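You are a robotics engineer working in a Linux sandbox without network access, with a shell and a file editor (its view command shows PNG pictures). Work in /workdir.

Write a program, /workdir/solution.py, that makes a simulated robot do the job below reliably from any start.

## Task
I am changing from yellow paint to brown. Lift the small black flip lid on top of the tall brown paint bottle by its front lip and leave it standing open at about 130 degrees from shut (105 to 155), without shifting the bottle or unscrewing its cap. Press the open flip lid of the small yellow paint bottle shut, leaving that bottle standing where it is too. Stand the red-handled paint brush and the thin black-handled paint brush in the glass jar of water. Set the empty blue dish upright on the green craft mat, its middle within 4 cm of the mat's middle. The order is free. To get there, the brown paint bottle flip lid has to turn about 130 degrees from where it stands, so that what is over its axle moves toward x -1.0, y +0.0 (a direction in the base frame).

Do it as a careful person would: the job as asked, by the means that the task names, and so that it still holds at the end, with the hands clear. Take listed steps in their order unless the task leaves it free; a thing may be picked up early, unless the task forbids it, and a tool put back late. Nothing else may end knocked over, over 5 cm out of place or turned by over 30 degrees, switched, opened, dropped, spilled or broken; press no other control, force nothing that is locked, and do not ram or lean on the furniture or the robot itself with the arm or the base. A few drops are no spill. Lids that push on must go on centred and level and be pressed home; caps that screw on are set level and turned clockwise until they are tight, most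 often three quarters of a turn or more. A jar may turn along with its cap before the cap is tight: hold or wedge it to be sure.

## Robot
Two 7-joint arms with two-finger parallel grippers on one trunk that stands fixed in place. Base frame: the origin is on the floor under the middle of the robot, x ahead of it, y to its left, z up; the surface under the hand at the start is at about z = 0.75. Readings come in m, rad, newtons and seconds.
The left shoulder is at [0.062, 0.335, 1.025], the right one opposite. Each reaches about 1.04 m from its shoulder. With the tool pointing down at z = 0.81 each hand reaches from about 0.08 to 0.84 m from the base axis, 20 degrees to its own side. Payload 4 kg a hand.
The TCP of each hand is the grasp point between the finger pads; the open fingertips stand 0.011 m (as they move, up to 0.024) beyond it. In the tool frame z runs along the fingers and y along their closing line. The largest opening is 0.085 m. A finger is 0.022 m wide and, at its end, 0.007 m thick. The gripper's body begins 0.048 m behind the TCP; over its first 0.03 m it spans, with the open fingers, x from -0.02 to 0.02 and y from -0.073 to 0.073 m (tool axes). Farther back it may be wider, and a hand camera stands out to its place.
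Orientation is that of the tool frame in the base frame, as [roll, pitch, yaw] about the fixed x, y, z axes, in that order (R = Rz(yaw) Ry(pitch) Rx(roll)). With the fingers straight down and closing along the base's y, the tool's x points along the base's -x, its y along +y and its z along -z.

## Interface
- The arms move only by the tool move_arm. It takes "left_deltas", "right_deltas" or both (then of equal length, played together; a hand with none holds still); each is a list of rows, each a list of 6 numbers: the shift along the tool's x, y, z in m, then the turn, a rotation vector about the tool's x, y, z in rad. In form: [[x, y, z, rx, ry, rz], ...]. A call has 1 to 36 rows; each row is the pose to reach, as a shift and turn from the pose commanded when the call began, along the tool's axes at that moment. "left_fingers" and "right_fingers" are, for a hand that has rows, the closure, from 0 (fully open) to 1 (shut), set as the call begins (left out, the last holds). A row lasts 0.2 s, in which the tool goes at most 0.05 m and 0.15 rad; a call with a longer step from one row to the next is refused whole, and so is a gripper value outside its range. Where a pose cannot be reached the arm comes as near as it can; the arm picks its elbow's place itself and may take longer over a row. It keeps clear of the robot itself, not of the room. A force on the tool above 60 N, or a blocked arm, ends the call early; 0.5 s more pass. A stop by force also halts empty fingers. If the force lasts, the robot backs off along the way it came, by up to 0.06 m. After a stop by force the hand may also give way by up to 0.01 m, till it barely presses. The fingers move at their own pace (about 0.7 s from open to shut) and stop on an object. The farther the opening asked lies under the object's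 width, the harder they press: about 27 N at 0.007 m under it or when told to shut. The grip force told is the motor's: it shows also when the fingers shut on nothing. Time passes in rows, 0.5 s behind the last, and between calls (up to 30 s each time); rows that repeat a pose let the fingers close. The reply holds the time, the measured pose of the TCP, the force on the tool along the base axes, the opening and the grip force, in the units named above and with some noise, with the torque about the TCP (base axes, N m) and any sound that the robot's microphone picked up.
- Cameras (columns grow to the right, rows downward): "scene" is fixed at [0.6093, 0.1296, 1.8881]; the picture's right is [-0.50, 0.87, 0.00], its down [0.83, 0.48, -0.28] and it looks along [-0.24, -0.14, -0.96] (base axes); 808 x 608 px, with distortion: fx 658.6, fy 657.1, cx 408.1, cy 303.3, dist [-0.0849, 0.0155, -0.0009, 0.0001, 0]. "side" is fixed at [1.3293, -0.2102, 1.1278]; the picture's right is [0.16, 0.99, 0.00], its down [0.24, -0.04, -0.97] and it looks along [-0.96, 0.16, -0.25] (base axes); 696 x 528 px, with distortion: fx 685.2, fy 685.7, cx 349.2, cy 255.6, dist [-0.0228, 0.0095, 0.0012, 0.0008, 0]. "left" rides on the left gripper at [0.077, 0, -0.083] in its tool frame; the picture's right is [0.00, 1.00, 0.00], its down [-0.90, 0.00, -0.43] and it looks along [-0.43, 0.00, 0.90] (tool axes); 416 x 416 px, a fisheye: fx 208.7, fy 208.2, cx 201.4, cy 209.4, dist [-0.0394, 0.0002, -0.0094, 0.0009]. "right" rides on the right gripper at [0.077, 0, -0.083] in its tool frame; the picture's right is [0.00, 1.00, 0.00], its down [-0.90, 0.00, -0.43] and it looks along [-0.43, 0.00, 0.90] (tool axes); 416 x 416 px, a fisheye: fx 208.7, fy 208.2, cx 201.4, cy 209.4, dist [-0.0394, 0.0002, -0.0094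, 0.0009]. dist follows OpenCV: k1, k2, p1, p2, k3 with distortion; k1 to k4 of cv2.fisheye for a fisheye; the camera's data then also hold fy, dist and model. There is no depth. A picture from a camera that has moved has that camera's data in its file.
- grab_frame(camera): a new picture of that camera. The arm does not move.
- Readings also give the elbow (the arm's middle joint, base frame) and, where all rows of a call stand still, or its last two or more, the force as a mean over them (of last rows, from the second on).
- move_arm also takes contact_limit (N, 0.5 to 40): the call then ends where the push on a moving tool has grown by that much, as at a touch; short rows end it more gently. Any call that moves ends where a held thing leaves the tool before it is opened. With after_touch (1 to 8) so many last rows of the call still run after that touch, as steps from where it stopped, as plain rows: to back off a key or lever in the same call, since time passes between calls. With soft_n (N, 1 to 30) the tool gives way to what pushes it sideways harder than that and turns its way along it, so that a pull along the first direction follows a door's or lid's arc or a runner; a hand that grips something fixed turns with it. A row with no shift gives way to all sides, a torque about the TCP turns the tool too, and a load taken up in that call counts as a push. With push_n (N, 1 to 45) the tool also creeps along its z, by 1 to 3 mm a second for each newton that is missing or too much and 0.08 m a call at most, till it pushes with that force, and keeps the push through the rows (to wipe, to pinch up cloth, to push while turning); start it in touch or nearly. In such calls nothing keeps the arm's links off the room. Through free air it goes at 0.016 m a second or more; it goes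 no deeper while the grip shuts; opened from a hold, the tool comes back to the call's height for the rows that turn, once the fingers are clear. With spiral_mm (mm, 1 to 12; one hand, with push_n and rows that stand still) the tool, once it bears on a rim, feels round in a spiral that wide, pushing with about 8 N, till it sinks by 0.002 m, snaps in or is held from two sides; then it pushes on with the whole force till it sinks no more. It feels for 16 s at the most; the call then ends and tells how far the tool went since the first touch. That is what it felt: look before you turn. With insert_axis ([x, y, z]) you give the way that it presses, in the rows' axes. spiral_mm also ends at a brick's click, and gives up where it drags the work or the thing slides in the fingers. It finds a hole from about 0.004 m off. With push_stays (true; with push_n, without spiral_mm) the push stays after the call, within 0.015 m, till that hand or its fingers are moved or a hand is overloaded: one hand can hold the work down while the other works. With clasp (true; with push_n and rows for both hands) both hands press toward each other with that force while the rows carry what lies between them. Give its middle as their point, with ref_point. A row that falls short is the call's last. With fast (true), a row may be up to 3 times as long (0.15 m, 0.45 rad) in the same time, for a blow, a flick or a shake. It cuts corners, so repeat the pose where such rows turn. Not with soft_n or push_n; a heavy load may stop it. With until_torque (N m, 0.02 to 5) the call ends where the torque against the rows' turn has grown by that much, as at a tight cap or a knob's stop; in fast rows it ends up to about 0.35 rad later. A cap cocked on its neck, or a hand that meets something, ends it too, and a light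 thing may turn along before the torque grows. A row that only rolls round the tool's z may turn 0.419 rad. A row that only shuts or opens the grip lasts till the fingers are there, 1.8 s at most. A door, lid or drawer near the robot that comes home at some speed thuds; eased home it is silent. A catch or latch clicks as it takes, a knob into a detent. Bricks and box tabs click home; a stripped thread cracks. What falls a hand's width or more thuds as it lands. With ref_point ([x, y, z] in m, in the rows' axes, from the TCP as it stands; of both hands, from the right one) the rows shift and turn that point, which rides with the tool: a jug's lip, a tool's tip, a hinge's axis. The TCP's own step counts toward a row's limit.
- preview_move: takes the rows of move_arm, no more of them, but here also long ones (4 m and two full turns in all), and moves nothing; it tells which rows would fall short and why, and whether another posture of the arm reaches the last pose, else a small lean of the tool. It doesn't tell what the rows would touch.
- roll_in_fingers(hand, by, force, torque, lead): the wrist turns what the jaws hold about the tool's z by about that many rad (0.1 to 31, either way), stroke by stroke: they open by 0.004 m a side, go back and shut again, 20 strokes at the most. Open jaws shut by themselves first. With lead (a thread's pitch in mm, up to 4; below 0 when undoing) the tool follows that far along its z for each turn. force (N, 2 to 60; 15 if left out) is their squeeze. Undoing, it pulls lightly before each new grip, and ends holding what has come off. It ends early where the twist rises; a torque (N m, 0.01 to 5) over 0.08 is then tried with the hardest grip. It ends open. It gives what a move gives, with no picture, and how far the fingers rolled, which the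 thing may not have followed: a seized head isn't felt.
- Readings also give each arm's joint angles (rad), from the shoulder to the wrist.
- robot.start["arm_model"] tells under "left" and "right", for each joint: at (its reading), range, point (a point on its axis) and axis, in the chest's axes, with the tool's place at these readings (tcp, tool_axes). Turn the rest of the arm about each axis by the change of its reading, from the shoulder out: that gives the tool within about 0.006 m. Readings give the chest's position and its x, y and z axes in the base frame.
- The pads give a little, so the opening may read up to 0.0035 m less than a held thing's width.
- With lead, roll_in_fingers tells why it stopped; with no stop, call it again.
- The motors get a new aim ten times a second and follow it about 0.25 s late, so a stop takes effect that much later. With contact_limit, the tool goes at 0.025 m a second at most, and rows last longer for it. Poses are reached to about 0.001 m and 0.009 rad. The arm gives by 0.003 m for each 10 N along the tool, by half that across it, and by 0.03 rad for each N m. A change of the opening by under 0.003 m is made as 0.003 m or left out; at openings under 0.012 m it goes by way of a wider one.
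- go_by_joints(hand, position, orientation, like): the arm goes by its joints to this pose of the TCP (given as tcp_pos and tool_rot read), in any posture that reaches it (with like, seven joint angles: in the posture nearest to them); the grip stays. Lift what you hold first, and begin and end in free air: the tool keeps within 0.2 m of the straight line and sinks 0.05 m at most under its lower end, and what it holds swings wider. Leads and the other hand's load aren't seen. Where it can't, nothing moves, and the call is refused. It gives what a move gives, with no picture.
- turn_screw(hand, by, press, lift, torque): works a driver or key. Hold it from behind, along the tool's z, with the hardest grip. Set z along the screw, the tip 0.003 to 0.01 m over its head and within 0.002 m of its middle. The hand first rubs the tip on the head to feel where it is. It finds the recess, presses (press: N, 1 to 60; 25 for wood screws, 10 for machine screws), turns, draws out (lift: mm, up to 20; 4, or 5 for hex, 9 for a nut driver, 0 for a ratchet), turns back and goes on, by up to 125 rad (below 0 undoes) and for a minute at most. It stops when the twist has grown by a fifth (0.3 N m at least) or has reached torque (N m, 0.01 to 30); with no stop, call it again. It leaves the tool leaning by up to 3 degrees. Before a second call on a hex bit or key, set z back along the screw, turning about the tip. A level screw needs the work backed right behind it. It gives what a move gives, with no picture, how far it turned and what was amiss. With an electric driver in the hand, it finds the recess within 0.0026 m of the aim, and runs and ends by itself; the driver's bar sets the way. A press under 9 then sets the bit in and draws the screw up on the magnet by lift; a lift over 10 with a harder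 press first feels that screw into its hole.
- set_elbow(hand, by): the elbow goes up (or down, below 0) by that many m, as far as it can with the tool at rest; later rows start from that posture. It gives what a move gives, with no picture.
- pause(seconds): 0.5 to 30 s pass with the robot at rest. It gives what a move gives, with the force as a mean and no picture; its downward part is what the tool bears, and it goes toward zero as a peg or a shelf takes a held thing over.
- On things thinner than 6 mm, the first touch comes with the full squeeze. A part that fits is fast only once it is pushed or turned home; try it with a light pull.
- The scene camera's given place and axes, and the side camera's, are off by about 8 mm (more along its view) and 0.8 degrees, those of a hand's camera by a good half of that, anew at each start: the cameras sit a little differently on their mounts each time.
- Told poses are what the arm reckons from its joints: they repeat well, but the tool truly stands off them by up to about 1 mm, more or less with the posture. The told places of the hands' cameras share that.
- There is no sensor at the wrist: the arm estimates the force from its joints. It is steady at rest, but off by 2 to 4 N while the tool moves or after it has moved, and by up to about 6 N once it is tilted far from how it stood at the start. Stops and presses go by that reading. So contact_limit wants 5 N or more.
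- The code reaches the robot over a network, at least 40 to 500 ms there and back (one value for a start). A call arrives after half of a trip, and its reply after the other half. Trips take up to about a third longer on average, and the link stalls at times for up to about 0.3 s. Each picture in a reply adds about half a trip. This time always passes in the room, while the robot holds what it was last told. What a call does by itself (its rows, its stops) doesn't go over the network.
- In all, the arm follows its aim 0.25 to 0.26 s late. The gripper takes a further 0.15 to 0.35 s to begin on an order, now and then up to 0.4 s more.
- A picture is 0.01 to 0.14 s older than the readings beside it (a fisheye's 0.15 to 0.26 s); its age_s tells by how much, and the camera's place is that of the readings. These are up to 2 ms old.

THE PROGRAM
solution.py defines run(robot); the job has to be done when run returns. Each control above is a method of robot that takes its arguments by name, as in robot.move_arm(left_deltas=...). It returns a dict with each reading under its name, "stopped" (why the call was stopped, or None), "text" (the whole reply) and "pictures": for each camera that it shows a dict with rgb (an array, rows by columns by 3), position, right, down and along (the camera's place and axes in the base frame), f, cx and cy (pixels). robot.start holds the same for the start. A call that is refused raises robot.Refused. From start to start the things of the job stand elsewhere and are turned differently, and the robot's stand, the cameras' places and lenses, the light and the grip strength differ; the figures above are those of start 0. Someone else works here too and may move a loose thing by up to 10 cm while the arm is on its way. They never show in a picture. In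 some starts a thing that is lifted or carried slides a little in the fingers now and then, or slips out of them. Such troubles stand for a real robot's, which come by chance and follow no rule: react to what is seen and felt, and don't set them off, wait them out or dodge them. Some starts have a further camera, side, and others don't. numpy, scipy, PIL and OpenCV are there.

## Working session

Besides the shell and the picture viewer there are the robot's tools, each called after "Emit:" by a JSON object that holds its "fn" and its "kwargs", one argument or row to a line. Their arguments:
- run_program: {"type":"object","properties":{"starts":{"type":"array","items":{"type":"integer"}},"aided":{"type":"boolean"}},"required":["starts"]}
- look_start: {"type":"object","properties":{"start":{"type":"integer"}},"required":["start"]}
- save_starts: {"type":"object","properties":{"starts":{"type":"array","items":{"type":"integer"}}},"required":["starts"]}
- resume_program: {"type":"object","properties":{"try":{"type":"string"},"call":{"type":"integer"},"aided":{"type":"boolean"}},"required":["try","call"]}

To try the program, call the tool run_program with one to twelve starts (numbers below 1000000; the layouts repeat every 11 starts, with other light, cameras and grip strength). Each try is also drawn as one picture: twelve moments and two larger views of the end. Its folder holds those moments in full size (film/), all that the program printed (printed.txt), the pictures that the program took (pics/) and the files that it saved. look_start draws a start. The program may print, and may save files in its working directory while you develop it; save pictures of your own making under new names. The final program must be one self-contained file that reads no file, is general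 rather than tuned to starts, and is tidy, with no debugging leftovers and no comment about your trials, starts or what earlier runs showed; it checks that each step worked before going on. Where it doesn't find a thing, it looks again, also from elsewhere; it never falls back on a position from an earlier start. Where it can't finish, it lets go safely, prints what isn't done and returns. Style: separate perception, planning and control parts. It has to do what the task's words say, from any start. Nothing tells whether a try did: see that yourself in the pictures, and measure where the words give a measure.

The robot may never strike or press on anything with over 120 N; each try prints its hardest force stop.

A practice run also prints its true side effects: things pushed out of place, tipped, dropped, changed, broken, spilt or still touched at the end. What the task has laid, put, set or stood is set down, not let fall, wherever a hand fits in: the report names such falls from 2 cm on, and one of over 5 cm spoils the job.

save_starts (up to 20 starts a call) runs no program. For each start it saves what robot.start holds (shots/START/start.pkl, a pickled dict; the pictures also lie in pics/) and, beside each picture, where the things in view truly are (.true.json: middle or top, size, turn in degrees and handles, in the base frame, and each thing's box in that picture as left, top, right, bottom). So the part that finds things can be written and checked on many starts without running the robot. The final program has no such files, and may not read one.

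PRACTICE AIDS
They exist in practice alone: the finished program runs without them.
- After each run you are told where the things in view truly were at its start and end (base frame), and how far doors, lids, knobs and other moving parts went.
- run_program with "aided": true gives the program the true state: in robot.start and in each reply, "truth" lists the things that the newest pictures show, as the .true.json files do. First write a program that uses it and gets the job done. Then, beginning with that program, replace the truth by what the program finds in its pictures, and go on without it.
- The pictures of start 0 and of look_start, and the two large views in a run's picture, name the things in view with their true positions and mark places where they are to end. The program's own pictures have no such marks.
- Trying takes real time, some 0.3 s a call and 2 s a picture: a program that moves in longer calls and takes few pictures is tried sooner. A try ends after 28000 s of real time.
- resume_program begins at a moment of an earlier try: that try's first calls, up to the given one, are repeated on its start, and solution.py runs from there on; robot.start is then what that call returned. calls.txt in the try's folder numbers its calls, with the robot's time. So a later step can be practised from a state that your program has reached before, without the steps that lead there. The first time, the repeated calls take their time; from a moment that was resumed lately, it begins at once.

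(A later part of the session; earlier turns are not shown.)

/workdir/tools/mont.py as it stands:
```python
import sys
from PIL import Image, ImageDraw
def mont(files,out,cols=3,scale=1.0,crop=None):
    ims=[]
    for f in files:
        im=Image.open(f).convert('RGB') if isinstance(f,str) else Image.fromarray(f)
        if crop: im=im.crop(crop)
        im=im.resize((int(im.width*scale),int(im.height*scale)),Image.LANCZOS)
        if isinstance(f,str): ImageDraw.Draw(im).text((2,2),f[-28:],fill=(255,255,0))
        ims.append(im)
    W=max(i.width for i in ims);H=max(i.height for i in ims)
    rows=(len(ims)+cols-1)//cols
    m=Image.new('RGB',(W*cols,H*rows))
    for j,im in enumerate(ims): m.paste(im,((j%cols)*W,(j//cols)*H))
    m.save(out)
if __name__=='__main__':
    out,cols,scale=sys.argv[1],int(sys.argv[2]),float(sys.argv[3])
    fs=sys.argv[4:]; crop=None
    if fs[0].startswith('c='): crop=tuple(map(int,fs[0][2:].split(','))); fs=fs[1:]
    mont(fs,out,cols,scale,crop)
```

Emit:
{"fn": "run_program", "kwargs": {
  "starts": [126,136,138],
  "aided": true
}}

```text
start 126: the program ran to its end; ended at 561 s after 275 calls; force stops 0; side effects: none; picture: runs/031_start126/film.png
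truly, at the start (base frame, m): brown paint bottle flip lid middle [0.587, 0.101, 0.9], turned to -0.0 degrees (shut 0.0, open 165.0); flat paint brush middle [0.614, -0.275, 0.754], turned -180.0 degrees; brush water jar middle [0.518, -0.336, 0.797], turned -178.0 degrees; round paint brush middle [0.729, -0.275, 0.754], turned -179.0 degrees; blue mixing dish middle [0.555, -0.245, 0.764], turned 90.0 degrees; green craft mat middle [0.453, 0.301, 0.751], turned 145.0 degrees; yellow paint bottle flip lid middle [0.453, -0.203, 0.855], turned to 100.0 degrees (shut 0.0, open 165.0); brown paint bottle cap middle [0.587, 0.101, 0.889], turned 90.0 degrees; loaded glue stick middle [0.287, 0.011, 0.881], slid to 0.0 (shut 0.0, open 0.055); white paint bottle flip lid middle [0.441, -0.245, 0.846], turned to -0.0 degrees (shut 0.0, open 165.0); brown paint bottle middle [0.587, 0.101, 0.821], turned 90.0 degrees; white paint bottle cap middle [0.44, -0.245, 0.835], turned 75.0 degrees; yellow paint bottle cap middle [0.47, -0.2, 0.835], turned 100.0 degrees; hot glue gun middle [0.304, -0.006, 0.827], turned 90.0 degrees; decoupage glue bottle flip lid middle [0.646, 0.11, 0.842], turned to -0.0 degrees (shut 0.0, open 165.0); decoupage glue bottle cap middle [0.645, 0.11, 0.832], turned 98.0 degrees
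truly, at the end (base frame, m): brown paint bottle flip lid middle [0.587, 0.101, 0.9], turned to -0.0 degrees (shut 0.0, open 165.0); flat paint brush middle [0.616, -0.31, 0.759], turned 126.0 degrees; brush water jar middle [0.514, -0.333, 0.797], turned -175.0 degrees; round paint brush middle [0.565, -0.074, 0.754], turned -58.0 degrees; blue mixing dish middle [0.555, -0.245, 0.764], turned 90.0 degrees; green craft mat middle [0.453, 0.301, 0.751], turned 145.0 degrees; yellow paint bottle flip lid middle [0.453, -0.203, 0.855], turned to 100.0 degrees (shut 0.0, open 165.0); brown paint bottle cap middle [0.587, 0.101, 0.889], turned 90.0 degrees; decoupage glue bottle flip lid middle [0.646, 0.11, 0.842], turned to -0.0 degrees (shut 0.0, open 165.0); decoupage glue bottle cap middle [0.645, 0.11, 0.832], turned 98.0 degrees; brown paint bottle middle [0.587, 0.101, 0.821], turned 90.0 degrees; yellow paint bottle cap middle [0.47, -0.2, 0.835], turned 100.0 degrees; pink mixing cup middle [0.559, -0.008, 0.758], turned 90.0 degrees; bare hexagon tag middle [0.655, -0.085, 0.752], turned 102.0 degrees; white glue stick middle [0.513, -0.039, 0.755], turned 63.0 degrees; yellow paint dish middle [0.565, -0.155, 0.764], turned 90.0 degrees
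truly, parts that move: brown paint bottle flip lid turns from 0 (shut) to 165 (open) degrees: -0 at the start, -0 to -0 on the way, -0 at the end; yellow paint bottle flip lid turns from 0 (shut) to 165 (open) degrees: 100 at the start, 100 to 100 on the way, 100 at the end; loaded glue stick slides from 0 (shut) to 55 (open) mm: 0 at the start, 0 to 0 on the way, 0 at the end; white paint bottle flip lid turns from 0 (shut) to 165 (open) degrees: -0 at the start, -0 to -0 on the way, -0 at the end; decoupage glue bottle flip lid turns from 0 (shut) to 165 (open) degrees: -0 at the start, -0 to -0 on the way, -0 at the end; glue gun trigger turns from 0 (shut) to 20 (open) degrees: -0 at the start, -0 to -0 on the way, -0 at the end; glue gun switch slides from 0 (shut) to 5 (open) mm: -0 at the start, -0 to -0 on the way, -0 at the end; heat tool switch slides from 0 (shut) to 6 (open) mm: 0 at the start, 0 to 0 on the way, 0 at the end
[163] red brush -1 the arm fell short
[164] Putting back: the arm fell short
[170] Rising: the arm fell short
[215] black brush 1 no posture reaches there
[275] real 510 cpu 65

start 136: the program ran to its end; ended at 380 s after 194 calls; force stops 0; side effects: gold marker is still touched; picture: runs/031_start136/film.png
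truly, at the start (base frame, m): brown paint bottle flip lid middle [0.588, 0.15, 0.9], turned to -0.0 degrees (shut 0.0, open 165.0); flat paint brush middle [0.614, -0.225, 0.754], turned -180.0 degrees; brush water jar middle [0.469, -0.277, 0.797], turned -174.0 degrees; round paint brush middle [0.729, -0.225, 0.754], turned -179.0 degrees; blue mixing dish middle [0.555, -0.195, 0.764], turned 90.0 degrees; green craft mat middle [0.454, 0.35, 0.751], turned 145.0 degrees; yellow paint bottle flip lid middle [0.453, -0.153, 0.855], turned to 100.0 degrees (shut 0.0, open 165.0); white paint bottle flip lid middle [0.44, -0.195, 0.846], turned to -0.0 degrees (shut 0.0, open 165.0); white paint bottle cap middle [0.44, -0.195, 0.835], turned 75.0 degrees; yellow paint bottle cap middle [0.47, -0.15, 0.835], turned 100.0 degrees; brown paint bottle cap middle [0.587, 0.15, 0.889], turned 90.0 degrees; white paint bottle middle [0.44, -0.195, 0.794], turned 75.0 degrees; loaded glue stick middle [0.287, 0.061, 0.881], slid to 0.0 (shut 0.0, open 0.055); yellow paint bottle middle [0.47, -0.15, 0.794], turned 100.0 degrees; glue gun plug middle [0.361, -0.302, 0.789], turned 90.0 degrees; hot glue gun middle [0.304, 0.044, 0.827], turned 90.0 degrees
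truly, at the end (base frame, m): brown paint bottle flip lid middle [0.588, 0.15, 0.9], turned to -0.0 degrees (shut 0.0, open 165.0); flat paint brush middle [0.613, -0.261, 0.758], turned 128.0 degrees; brush water jar middle [0.469, -0.277, 0.797], turned -174.0 degrees; round paint brush middle [0.735, -0.224, 0.754], turned -178.0 degrees; blue mixing dish middle [0.555, -0.195, 0.764], turned 90.0 degrees; green craft mat middle [0.454, 0.35, 0.751], turned 145.0 degrees; yellow paint bottle flip lid middle [0.453, -0.153, 0.855], turned to 100.0 degrees (shut 0.0, open 165.0); gold paint marker middle [0.762, -0.106, 0.757], turned 177.0 degrees; wooden bee middle [0.785, -0.215, 0.753], turned -170.0 degrees; bare hexagon tag middle [0.685, -0.115, 0.752], turned 70.0 degrees; black paint marker middle [0.785, -0.086, 0.757], turned -177.0 degrees; wooden plaque middle [0.684, -0.244, 0.753], turned 91.0 degrees; wooden bee middle [0.76, -0.26, 0.753], turned 40.0 degrees; gold marker cap middle [0.765, -0.052, 0.758], turned 177.0 degrees; wooden bee middle [0.775, -0.305, 0.753], turned 120.0 degrees; black marker cap middle [0.782, -0.032, 0.758], turned -177.0 degrees
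truly, parts that move: brown paint bottle flip lid turns from 0 (shut) to 165 (open) degrees: -0 at the start, -0 to -0 on the way, -0 at the end; yellow paint bottle flip lid turns from 0 (shut) to 165 (open) degrees: 100 at the start, 100 to 100 on the way, 100 at the end; white paint bottle flip lid turns from 0 (shut) to 165 (open) degrees: -0 at the start, -0 to -0 on the way, -0 at the end; loaded glue stick slides from 0 (shut) to 55 (open) mm: 0 at the start, 0 to 0 on the way, 0 at the end; decoupage glue bottle flip lid turns from 0 (shut) to 165 (open) degrees: -0 at the start, -0 to -0 on the way, -0 at the end; glue gun trigger turns from 0 (shut) to 20 (open) degrees: -0 at the start, -0 to -0 on the way, -0 at the end; glue gun switch slides from 0 (shut) to 5 (open) mm: -0 at the start, -0 to -0 on the way, -0 at the end; heat tool switch slides from 0 (shut) to 6 (open) mm: 0 at the start, 0 to 0 on the way, 0 at the end
[163] red brush -1 the arm fell short
[164] Putting back: the arm fell short
[194] me, way)
                ~~~~~~~~~~~~~~~^^^^^^^^^^^
  File "solution.py", line 1815, in take_brush
    raise Fault("a finger came

start 138: the program ran to its end; ended at 431 s after 242 calls; force stops 0; side effects: none; picture: runs/031_start138/film.png
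truly, at the start (base frame, m): brown paint bottle flip lid middle [0.637, 0.101, 0.9], turned to -0.0 degrees (shut 0.0, open 165.0); flat paint brush middle [0.664, -0.275, 0.754], turned -180.0 degrees; brush water jar middle [0.525, -0.335, 0.797], turned 90.0 degrees; round paint brush middle [0.779, -0.275, 0.754], turned -179.0 degrees; blue mixing dish middle [0.605, -0.245, 0.764], turned 90.0 degrees; green craft mat middle [0.503, 0.301, 0.751], turned 145.0 degrees; yellow paint bottle flip lid middle [0.503, -0.203, 0.855], turned to 100.0 degrees (shut 0.0, open 165.0); white paint bottle flip lid middle [0.491, -0.245, 0.846], turned to -0.0 degrees (shut 0.0, open 165.0); white paint bottle cap middle [0.49, -0.245, 0.835], turned 75.0 degrees; yellow paint bottle cap middle [0.52, -0.2, 0.835], turned 100.0 degrees; loaded glue stick middle [0.337, 0.011, 0.881], slid to 0.0 (shut 0.0, open 0.055); brown paint bottle cap middle [0.637, 0.101, 0.889], turned 90.0 degrees; white paint bottle middle [0.49, -0.245, 0.794], turned 75.0 degrees; yellow paint bottle middle [0.52, -0.2, 0.794], turned 100.0 degrees; glue gun plug middle [0.412, -0.352, 0.789], turned 90.0 degrees; hot glue gun middle [0.354, -0.006, 0.827], turned 90.0 degrees
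truly, at the end (base frame, m): brown paint bottle flip lid middle [0.637, 0.101, 0.9], turned to -0.0 degrees (shut 0.0, open 165.0); flat paint brush middle [0.624, -0.31, 0.757], turned 127.0 degrees; brush water jar middle [0.525, -0.335, 0.797], turned 90.0 degrees; round paint brush middle [0.495, -0.162, 0.754], turned -60.0 degrees; blue mixing dish middle [0.605, -0.245, 0.764], turned 90.0 degrees; green craft mat middle [0.503, 0.301, 0.751], turned 145.0 degrees; yellow paint bottle flip lid middle [0.503, -0.203, 0.855], turned to 96.0 degrees (shut 0.0, open 165.0); yellow paint bottle cap middle [0.52, -0.2, 0.835], turned 100.0 degrees; white paint bottle flip lid middle [0.491, -0.245, 0.846], turned to -0.0 degrees (shut 0.0, open 165.0); white paint bottle cap middle [0.49, -0.245, 0.835], turned 75.0 degrees; yellow paint bottle middle [0.52, -0.2, 0.794], turned 100.0 degrees; white paint bottle middle [0.49, -0.245, 0.794], turned 75.0 degrees; yellow paint dish middle [0.615, -0.155, 0.764], turned 90.0 degrees; white glue stick middle [0.563, -0.039, 0.755], turned 63.0 degrees; brown paint bottle cap middle [0.637, 0.101, 0.889], turned 90.0 degrees; loaded glue stick middle [0.337, 0.011, 0.881], slid to 0.0 (shut 0.0, open 0.055)
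truly, parts that move: brown paint bottle flip lid turns from 0 (shut) to 165 (open) degrees: -0 at the start, -0 to -0 on the way, -0 at the end; yellow paint bottle flip lid turns from 0 (shut) to 165 (open) degrees: 100 at the start, 96 to 100 on the way, 96 at the end; white paint bottle flip lid turns from 0 (shut) to 165 (open) degrees: -0 at the start, -0 to -0 on the way, -0 at the end; loaded glue stick slides from 0 (shut) to 55 (open) mm: 0 at the start, 0 to 0 on the way, 0 at the end; glue gun trigger turns from 0 (shut) to 20 (open) degrees: -0 at the start, -0 to -0 on the way, -0 at the end; glue gun switch slides from 0 (shut) to 5 (open) mm: -0 at the start, -0 to -0 on the way, -0 at the end; decoupage glue bottle flip lid turns from 0 (shut) to 165 (open) degrees: -0 at the start, -0 to -0 on the way, -0 at the end; heat tool switch slides from 0 (shut) to 6 (open) mm: 0 at the start, 0 to 0 on the way, 0 at the end
[163] red brush -1 the arm fell short
[164] Putting back: the arm fell short
[170] Rising: the arm fell short
[215] black brush 1 no posture reaches there
[240] black brush -1 the fingers came to 0.000 m, which isn't the thing's width
[242] real 409 cpu 68
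```

```bash
cd /workdir; ls; ls src tools; wc -l src/*; cat tools/build.sh; cat tools/dv.py
```

```text
pics
runs
shots
solution.py
src
start0
tools
view
src:
a_geometry.py
b_view.py
b_wfind.py
b_xbrush.py
c_kin.py
c_plan.py
d_control.py
e_job.py

tools:
build.sh
cam.py
debug.py
dev.py
dv.py
ed.py
exp.sh
exp_lift.py
exp_slide.py
kin.py
lg.sh
lib.py
mont.py
only_brown.py
only_dish.py
only_lids.py
show.py
truth.py
  129 src/a_geometry.py
  276 src/b_view.py
  299 src/b_wfind.py
  207 src/b_xbrush.py
   92 src/c_kin.py
  323 src/c_plan.py
  209 src/d_control.py
  341 src/e_job.py
 1876 total
#!/bin/bash
cd /workdir
python3 - "$@" <<'P'
import glob,sys
parts=[open(f).read().strip('\n') for f in sorted(glob.glob('src/[a-e]_*.py'))]
s='\n\n\n'.join(parts)+'\n'
if len(sys.argv)>1: s+=open('tools/debug.py').read()+''.join(open(f).read() for f in sys.argv[2:])
open('solution.py','w').write(s); compile(s,'solution.py','exec'); print(s.count('\n'),'lines')
P
import pickle,glob,sys,time,os
os.chdir('/workdir')
for f in sorted(glob.glob('/workdir/src/[a-e]_*.py')): exec(compile(open(f).read(),f,'exec'))
sys.path.insert(0,'/workdir/tools')
from mont import mont
from PIL import Image
np.set_printoptions(precision=4,suppress=True,linewidth=170)
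def u8(a): return np.clip(a,0,255).astype(np.uint8)
def load(run):
    d=pickle.load(open(glob.glob(f'/workdir/runs/{run}*')[0]+'/data.pkl','rb')); L={h:Lens() for h in SIDE}; V=[]
    for s in d['shots']:
        s['rgb']=cv2.imdecode(s['rgb'],1)
        v=View(s,L[s['hand']],s['T'][:3,3]); v.hand=s['hand']; v.tag=s['tag']; v.T=s['T']; v.truth=s['truth']; v.n=s['n']; v.things=s.get('things'); v.width=s['width']
        if s.get('things'): v.gain=s['gain']; L[s['hand']].mount=s['mount']
        V.append(v)
    return V
def scene(run,fresh=False):
    V=load(run); f=f'/tmp/sc2_{run}.pkl'; S=[v for v in V if not v.things]
    if fresh or not os.path.exists(f):
        for v in V: v.lens.mount=np.eye(4)
        sc=Scene(S,0.75); pickle.dump((sc,[(v.lens.mount,v.nudge,v.gain) for v in S]),open(f,'wb'))
    sc,st=pickle.load(open(f,'rb'))
    for v,(m,n,g) in zip(S,st): v.lens.mount,v.nudge,v.gain=m,n,g
    return sc,V
def kin():
    st=pickle.load(open('/workdir/shots/0/start.pkl','rb')); return {h:Kinematics(st,h) for h in SIDE}
def crop(v,p,r,size=200,solids=()):
    m=v.project(np.array(p,float)); s=2*r/norm(np.array(p)-v.eye)*v.focal[0]/size; c=m-s*size/2
    px=(c+s*np.indices((size,size))[::-1].transpose(1,2,0)).astype(np.float32)
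    im=np.ascontiguousarray(u8(cv2.remap(v.raw,px,None,cv2.INTER_CUBIC)*v.gain))
    for S in solids: cv2.polylines(im,[cv2.convexHull(np.round((v.project(S)-c)/s).astype(np.int32))],True,(0,255,0),1)
    cv2.putText(im,str(v.n),(2,12),0,0.4,(255,255,0),1)
    return im
def sheet(ims,cols,name='/workdir/view/s.png'):
    ims=list(ims); ims+=[np.zeros_like(ims[0])]*(-len(ims)%cols)
    Image.fromarray(np.vstack([np.hstack(ims[i:i+cols]) for i in range(0,len(ims),cols)])).save(name)
```

```bash
cd /workdir; cat src/a_geometry.py src/b_view.py
```

```text
"""Changing from yellow paint to brown at a craft table.

Opens the brown bottle's flip lid, shuts the yellow bottle's, sets the blue dish on the green mat
and stands the red and the black brush in the water jar.

Parts: geometry, perception (pictures to things), planning (things to poses), control (poses to
robot calls) and the job, which looks, acts and checks for each step. Lengths are in m.
"""
import itertools
import warnings
from contextlib import contextmanager
from dataclasses import dataclass, replace
from functools import partial

import cv2
import numpy as np
from scipy import ndimage
from scipy.optimize import least_squares, minimize
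from scipy.spatial import cKDTree
from scipy.spatial.transform import Rotation

# ======================================================================================
# Geometry
# ======================================================================================

UP = np.array([0.0, 0.0, 1.0])
SIDE = {"left": 1, "right": -1}
OTHER = {"left": "right", "right": "left"}
FULL_OPENING = 0.085
rad = np.radians


def norm(v):
    return np.linalg.norm(v, axis=-1)


def unit(v):
    v = np.asarray(v, float)
    return v / np.maximum(norm(v), 1e-12)[..., None]


def heading(angle):
    """The level unit vector at this angle from the base's x."""
    return np.stack([np.cos(angle), np.sin(angle), np.zeros_like(angle, float)], -1)


def bearing(v):
    return float(np.arctan2(v[1], v[0]))


def at_height(p, z):
    return np.array([p[0], p[1], z], float)


def apart(a, b):
    """Distance in plan."""
    return norm(np.asarray(a)[..., :2] - np.asarray(b)[..., :2])


def turn(vector):
    return cv2.Rodrigues(np.asarray(vector, float))[0]


def turn_vector(R):
    return Rotation.from_matrix(R).as_rotvec()


def angle_between(A, B):
    """How far two poses are turned from each other."""
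    return norm(turn_vector(A[:3, :3].T @ B[:3, :3]))


def pose(position, R):
    T = np.eye(4)
    T[:3, :3], T[:3, 3] = R, position
    return T


def frame(z, x):
    """The rotation with this z axis and its x axis as near to x as can be."""
    z = unit(z)
    x = unit(np.asarray(x, float) - z * np.dot(x, z))
    return np.column_stack([x, np.cross(z, x), z])


def tool(azimuth, tilt=0.0, roll=0.0):
    """Fingers down, leaning toward the azimuth by tilt; unrolled, the camera is on the other side."""
    ahead = heading(azimuth)
    z = ahead * np.sin(tilt) - UP * np.cos(tilt)
    return frame(z, -ahead * np.cos(tilt) - UP * np.sin(tilt)) @ turn([0, 0, roll])


def carry(T, points):
    return np.asarray(points) @ T[:3, :3].T + T[:3, 3]


def shifted(T, by):
    return pose(T[:3, 3] + by, T[:3, :3])


def backed(T, by):
    return shifted(T, -by * T[:3, 2])


def putting(local, point, R):
    """The pose with rotation R that puts a point of the tool frame on a point of the base frame."""
    return pose(point - R @ np.asarray(local, float), R)


def through(poses, step, swing):
    """Evenly spaced poses along the way through these poses, the first left out."""
    out = []
    for A, B in zip(poses, poses[1:]):
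        shift, spin = B[:3, 3] - A[:3, 3], turn_vector(A[:3, :3].T @ B[:3, :3])
        count = max(1, int(np.ceil(max(norm(shift) / step, norm(spin) / swing))))
        out += [pose(A[:3, 3] + shift * k, A[:3, :3] @ turn(spin * k)) for k in np.arange(1, count + 1) / count]
    return out


def circle(centre, radius, count=24):
    return np.asarray(centre) + radius * heading(np.arange(count) * 2 * np.pi / count)


def fingertip(opening):
    """How far the fingertips stand beyond the TCP."""
    return 0.011 + 0.057 * (np.sqrt(1 - ((opening / 2 - 0.006) / 0.057) ** 2) - 0.768)



# ======================================================================================
# Perception
# ======================================================================================

CAMERA = pose([0.077, 0.0, -0.083], frame([-0.4304, 0.0, 0.9026], [0.0, 1.0, 0.0]))
WORKSPACE = (0.55, 0.0), (0.42, 0.68)
TABLE_COLOUR = np.array([140.0, 112.0, 92.0])
LUMA = np.array([0.3, 0.55, 0.15], np.float32)


class Lens:
    """How a hand's camera truly sits on its mount."""

    def __init__(self):
        self.mount = np.eye(4)


class View:
    """A picture from a hand's fisheye camera."""

    def __init__(self, picture, lens, tcp):
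        self.raw = np.ascontiguousarray(picture["rgb"], np.uint8)
        self.tool = pose(tcp, frame(picture["along"], picture["right"]) @ CAMERA[:3, :3].T)
        self.focal = np.array([picture["f"], picture.get("fy", picture["f"])])
        self.middle = np.array([picture["cx"], picture["cy"]]) + 0.5
        self.bend = np.array(picture["dist"][:4], float)
        self.lens = lens
        self.nudge = np.eye(4)
        self.gain = np.ones(3, np.float32)

    @property
    def pose(self):
        return self.tool @ CAMERA @ self.lens.mount @ self.nudge

    @property
    def eye(self):
        return self.pose[:3, 3]

    def local(self, points):
        return (np.asarray(points) - self.eye) @ self.pose[:3, :3]

    def project(self, points):
        local = self.local(points)
        off = np.hypot(local[..., 0], local[..., 1])
        angle = np.arctan2(off, local[..., 2])
        square, k = angle * angle, self.bend
        bent = angle * (1 + square * (k[0] + square * (k[1] + square * (k[2] + square * k[3]))))
        return local[..., :2] * (bent / np.maximum(off, 1e-9))[..., None] * self.focal + self.middle

    def shows(self, pixels):
        """Whether pixels lie in the image circle and above the gripper."""
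        across, down = np.moveaxis(pixels - self.middle, -1, 0) / self.focal[0]
        inside = (pixels.min(-1) > 2) & (pixels[..., 0] < self.raw.shape[1] - 3)
        return inside & (np.hypot(across, down) < 0.98) & (down < 0.11)

    def colours(self, pixels):
        count = pixels.size // 2
        block = np.resize(pixels.astype(np.float32), (count // 256 + 1, 256, 2))
        colours = cv2.remap(self.raw, block, None, cv2.INTER_LINEAR).reshape(-1, 3)[:count]
        return colours.reshape(*pixels.shape[:-1], 3) * self.gain

    def sample(self, points):
        """Colours where the points appear, and whether each of them does."""
        pixels = self.project(points)
        return self.colours(pixels), self.shows(pixels)


class Plan:
    """A level grid; rows run along y and columns along x."""

    def __init__(self, centre, reach, cell):
        self.cell = cell
        half = np.ceil(np.broadcast_to(reach, 2) / cell)
        self.corner = np.asarray(centre)[:2] - half * cell
        self.shape = tuple((2 * half[::-1] + 1).astype(int))

    def point(self, row, column, z):
        row, column, z = np.broadcast_arrays(row, column, z)
        return np.stack([self.corner[0] + column * self.cell, self.corner[1] + row * self.cell, z], -1)

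    def points(self, z):
        return self.point(*np.indices(self.shape), z)

    def read(self, image, points, outside=0):
        column, row = np.moveaxis((np.asarray(points)[..., :2] - self.corner) / self.cell, -1, 0)
        return ndimage.map_coordinates(image.astype(np.float32), [row, column], order=1, cval=outside)


def disc(centre, radius, cell):
    points = Plan(centre, radius, cell).points(centre[2]).reshape(-1, 3)
    return points[apart(points, centre) < radius]


def blur(image, sigma):
    return cv2.GaussianBlur(np.asarray(image, np.float32), (0, 0), sigma)


def ramp(value, zero, one):
    return np.clip((value - zero) / (one - zero), 0, 1)


def shrink(mask, cells):
    return cv2.distanceTransform(mask.astype(np.uint8), cv2.DIST_L2, 3) > cells


def fused(views, points, within=0.33):
    """The median colour that the nearer views give each point, and how many of them show it."""
    stack = np.full((len(views), *points.shape), np.inf, np.float32)
    for view, layer in zip(views, stack):
        near = apart(points, view.eye) < within
        if near.any():
            colours, seen = view.sample(points[near])
            layer[near] = np.where(seen[:, None], colours, np.inf)
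    stack.sort(0)
    count = np.isfinite(stack[..., :1]).sum(0, keepdims=True)
    middle = sum(np.take_along_axis(stack, np.maximum(i, 0), 0)[0] for i in ((count - 1) // 2, count // 2)) / 2
    return np.where(count[0] > 0, middle, TABLE_COLOUR).astype(np.float32), count[0, ..., 0]


def matched_rays(views, table):
    """Spots that two views share, as columns: view, other view, the ray in the one's axes, in the other's."""
    plan = Plan(*WORKSPACE, 0.0015)
    floor, patterns, masks = plan.points(table), [], []
    for view in views:
        colours, seen = view.sample(floor)
        grey = np.log(colours @ LUMA + 10)
        patterns.append((128 + 127 * np.tanh(4 * (blur(grey, 0.8) - blur(grey, 5)))).astype(np.uint8))
        masks.append(shrink(seen & (apart(floor, view.eye) < 0.33), 9))
    matches = []
    for a, b in itertools.combinations(range(len(views)), 2):
        shared = (masks[a] & masks[b]).astype(np.uint8)
        here = cv2.goodFeaturesToTrack(patterns[a], 150, 0.02, 8, mask=shared, blockSize=7)
        if here is None:
            continue
        there = cv2.calcOpticalFlowPyrLK(patterns[a], patterns[b], here, None, winSize=(15, 15), maxLevel=2)[0]
        for p, q in zip(here[:, 0].tolist(), there[:, 0].tolist()):
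            if not (0 < q[0] < plan.shape[1] - 1 and 0 < q[1] < plan.shape[0] - 1):
                continue
            ends = ((a, p), (b, q))
            patches = [cv2.getRectSubPix(patterns[i], (15, 15), spot) for i, spot in ends]
            if cv2.matchTemplate(*patches, cv2.TM_CCOEFF_NORMED)[0, 0] > 0.85:
                rays = [unit(views[i].local(plan.point(spot[1], spot[0], table))) for i, spot in ends]
                matches.append((a, b, *rays))
    return [np.array(column) for column in zip(*matches)]


def fingertip_rays(views):
    """The rays, in the camera's axes, to the inner edges of the open fingertips, which stay dark in all views."""
    x, y = np.meshgrid(np.arange(-0.004, 0.003, 0.0005), np.arange(0.026, 0.058, 0.0001), indexing="ij")
    first, rays = views[0], []
    light = np.sort([view.raw @ LUMA for view in views], 0)[len(views) // 2:].mean(0)
    for side in (1, -1):
        points = carry(first.tool, np.stack([x, side * y, np.full_like(x, fingertip(FULL_OPENING))], -1))
        profile = cv2.remap(light, first.project(points).astype(np.float32), None, cv2.INTER_CUBIC).mean(0)
        edge = np.argmin(ndimage.gaussian_filter1d(profile, 8, order=1))
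        rays.append(first.local(carry(first.tool, [0, side * y[0, edge], fingertip(FULL_OPENING)])))
    return np.array(rays)


def calibrate(views, table):
    """Sets the lenses so that the views agree with each other; returns the table's height."""
    lenses = list(dict.fromkeys(view.lens for view in views))
    spread = np.r_[np.tile([0.006] * 3 + [0.01] * 3, len(lenses)), np.tile([0.0005] * 3 + [0.001] * 3, len(views))]

    def crossings(values, a, b, rays_a, rays_b):
        changes = [pose(v[:3], turn(v[3:])) for v in (values * spread).reshape(-1, 6)]
        for lens, change in zip(lenses, changes):
            lens.mount = change
        for view, change in zip(views, changes[len(lenses):]):
            view.nudge = change
        poses = np.array([view.pose for view in views])
        one, other = (np.einsum("nij,nj->ni", poses[i, :3, :3], rays) for i, rays in ((a, rays_a), (b, rays_b)))
        base, normal = poses[b, :3, 3] - poses[a, :3, 3], np.cross(one, other)
        sine = norm(normal) + 1e-6
        depth = (np.cross(base, other) * normal).sum(1) / sine ** 2
        return (base * normal).sum(1) / sine, poses[a, 2, 3] + one[:, 2] * depth, sine

    def finger_miss(view, rays):
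        camera = CAMERA @ view.lens.mount
        rays = rays @ camera[:3, :3].T
        ends = camera[:3, 3] + rays * (fingertip(FULL_OPENING) - camera[2, 3]) / rays[:, 2:]
        return ends[:, 1].mean()

    def misfit(values, matches, fingers, scale):
        miss = crossings(values, *matches)[0] / scale
        off_centre = np.array([finger_miss(*finger) for finger in fingers]) / 0.001
        return np.r_[0.5 * np.sign(miss) * np.sqrt(np.log1p(miss ** 2)), 6 * np.arctan(off_centre), values]

    values = np.zeros(len(spread))
    for scale in (0.001, 0.0003):
        matches = matched_rays(views, table)
        if not matches:
            return table
        fingers = [(own[0], fingertip_rays(own)) for own in ([v for v in views if v.lens is lens] for lens in lenses)]
        values = least_squares(misfit, values, args=(matches, fingers, scale), max_nfev=12).x
        miss, heights, sine = crossings(values, *matches)
        heights = heights[(sine > 0.25) & (np.abs(miss) < 2 * scale) & (np.abs(heights - table) < 0.03)]
        if len(heights) > 50:
            table = float(np.percentile(heights, 6))
    return table


def foreign(colours, tint=0.09, shade=0.5):
    """How far colours are from the table's, in light or shade; below 1 passes for table."""
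    ratio = np.log((colours + 8) / (TABLE_COLOUR + 8)).astype(np.float32)
    light = ratio.mean(-1)
    return np.maximum(norm(ratio - light[..., None]) / tint, np.maximum(light / 0.25, -light / shade))


def commonest(values):
    """The densest spot among rows of log colours."""
    peak = np.median(values, 0)
    for width in (0.3, 0.2, 0.12, 0.12):
        peak = np.average(values, 0, np.exp(-(norm(values - peak) / width) ** 2) + 1e-12)
    return peak


class Mosaic:
    """The table from above, fused from the survey's views, with the table at its usual colour."""

    def __init__(self, views, table):
        self.table = table
        self.plan = Plan(WORKSPACE[0], np.add(WORKSPACE[1], 0.1), 0.002)
        self.floor = self.plan.points(table + 0.002)
        middle = Plan(WORKSPACE[0], (0.25, 0.35), 0.005).points(table)
        for lens in dict.fromkeys(view.lens for view in views):
            own = [view for view in views if view.lens is lens]
            colours, count = fused(own, middle, 0.4)
            gain = TABLE_COLOUR / np.exp(commonest(np.log(colours[count > 1] + 1)))
            for view in own:
                view.gain = (view.gain * gain).astype(np.float32)
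        for _ in range(2):
            self.colours, self.count = fused(views, self.floor, 0.4)
            for view in views:
                self.match(view)

    def match(self, view):
        """Sets a view's gain so that it agrees with the mosaic."""
        floor = self.floor[::2, ::2]
        colours, seen = view.sample(floor)
        seen &= (self.count[::2, ::2] > 2) & (apart(floor, view.eye) < 2 * (view.eye[2] - self.table))
        if seen.sum() > 200:
            ratio = np.log((self.colours[::2, ::2][seen] + 1) / (colours[seen] + 1))
            view.gain = (view.gain * np.exp(commonest(ratio))).astype(np.float32)


def standing_heights(views, mosaic):
    """The height of whatever stands on the table, on the tall side, by carving with the views' outlines."""
    flat, size = np.log(mosaic.colours + 20), mosaic.plan.shape
    unlike, layers = np.zeros((len(views), *size), np.float32), np.zeros((len(views), *size, 2), np.float32)
    near = np.zeros(unlike.shape, bool)
    for i, view in enumerate(views):
        colours, shown = view.sample(mosaic.floor)
        distance = apart(mosaic.floor, view.eye)
        unlike[i] = np.minimum(norm(blur(np.log(colours + 20) - flat, 0.8)) / 0.3, 1)
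        near[i], seen = shown & (distance < 0.4), shown & (distance < 0.55)
        layers[i] = np.dstack([ramp(foreign(colours), 0.6, 1.0) * seen, seen])
    discord = blur(unlike.sum(0, where=near) / np.maximum(near.sum(0), 1), 2)
    raised = ramp(discord, 0.42, 0.54) * (foreign(mosaic.colours) > 1)
    for layer, difference in zip(layers, unlike):
        layer[..., 0] *= np.maximum(ramp(difference, 0.5, 0.9), raised)
    plan, levels, shares = Plan(*WORKSPACE, 0.004), np.arange(0.006, 0.18, 0.006), []
    for level in levels:
        points, total = plan.points(mosaic.table + level), 0
        for view, layer in zip(views, layers):
            height = view.eye[2] - mosaic.table
            behind = view.eye[:2] + (points[..., :2] - view.eye[:2]) * (height - 0.002) / (height - level)
            cells = ((behind - mosaic.plan.corner) / mosaic.plan.cell).astype(np.float32)
            total = total + cv2.remap(layer, cells, None, cv2.INTER_LINEAR)
        shares.append(total[..., 0] / np.maximum(total[..., 1], 3))
    support = np.cumsum(np.array(shares) - 0.75, 0)
    heights = np.where(support.max(0) > 0.3, levels[support.argmax(0)], 0)
    return plan, ndimage.median_filter(heights, 3)
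```

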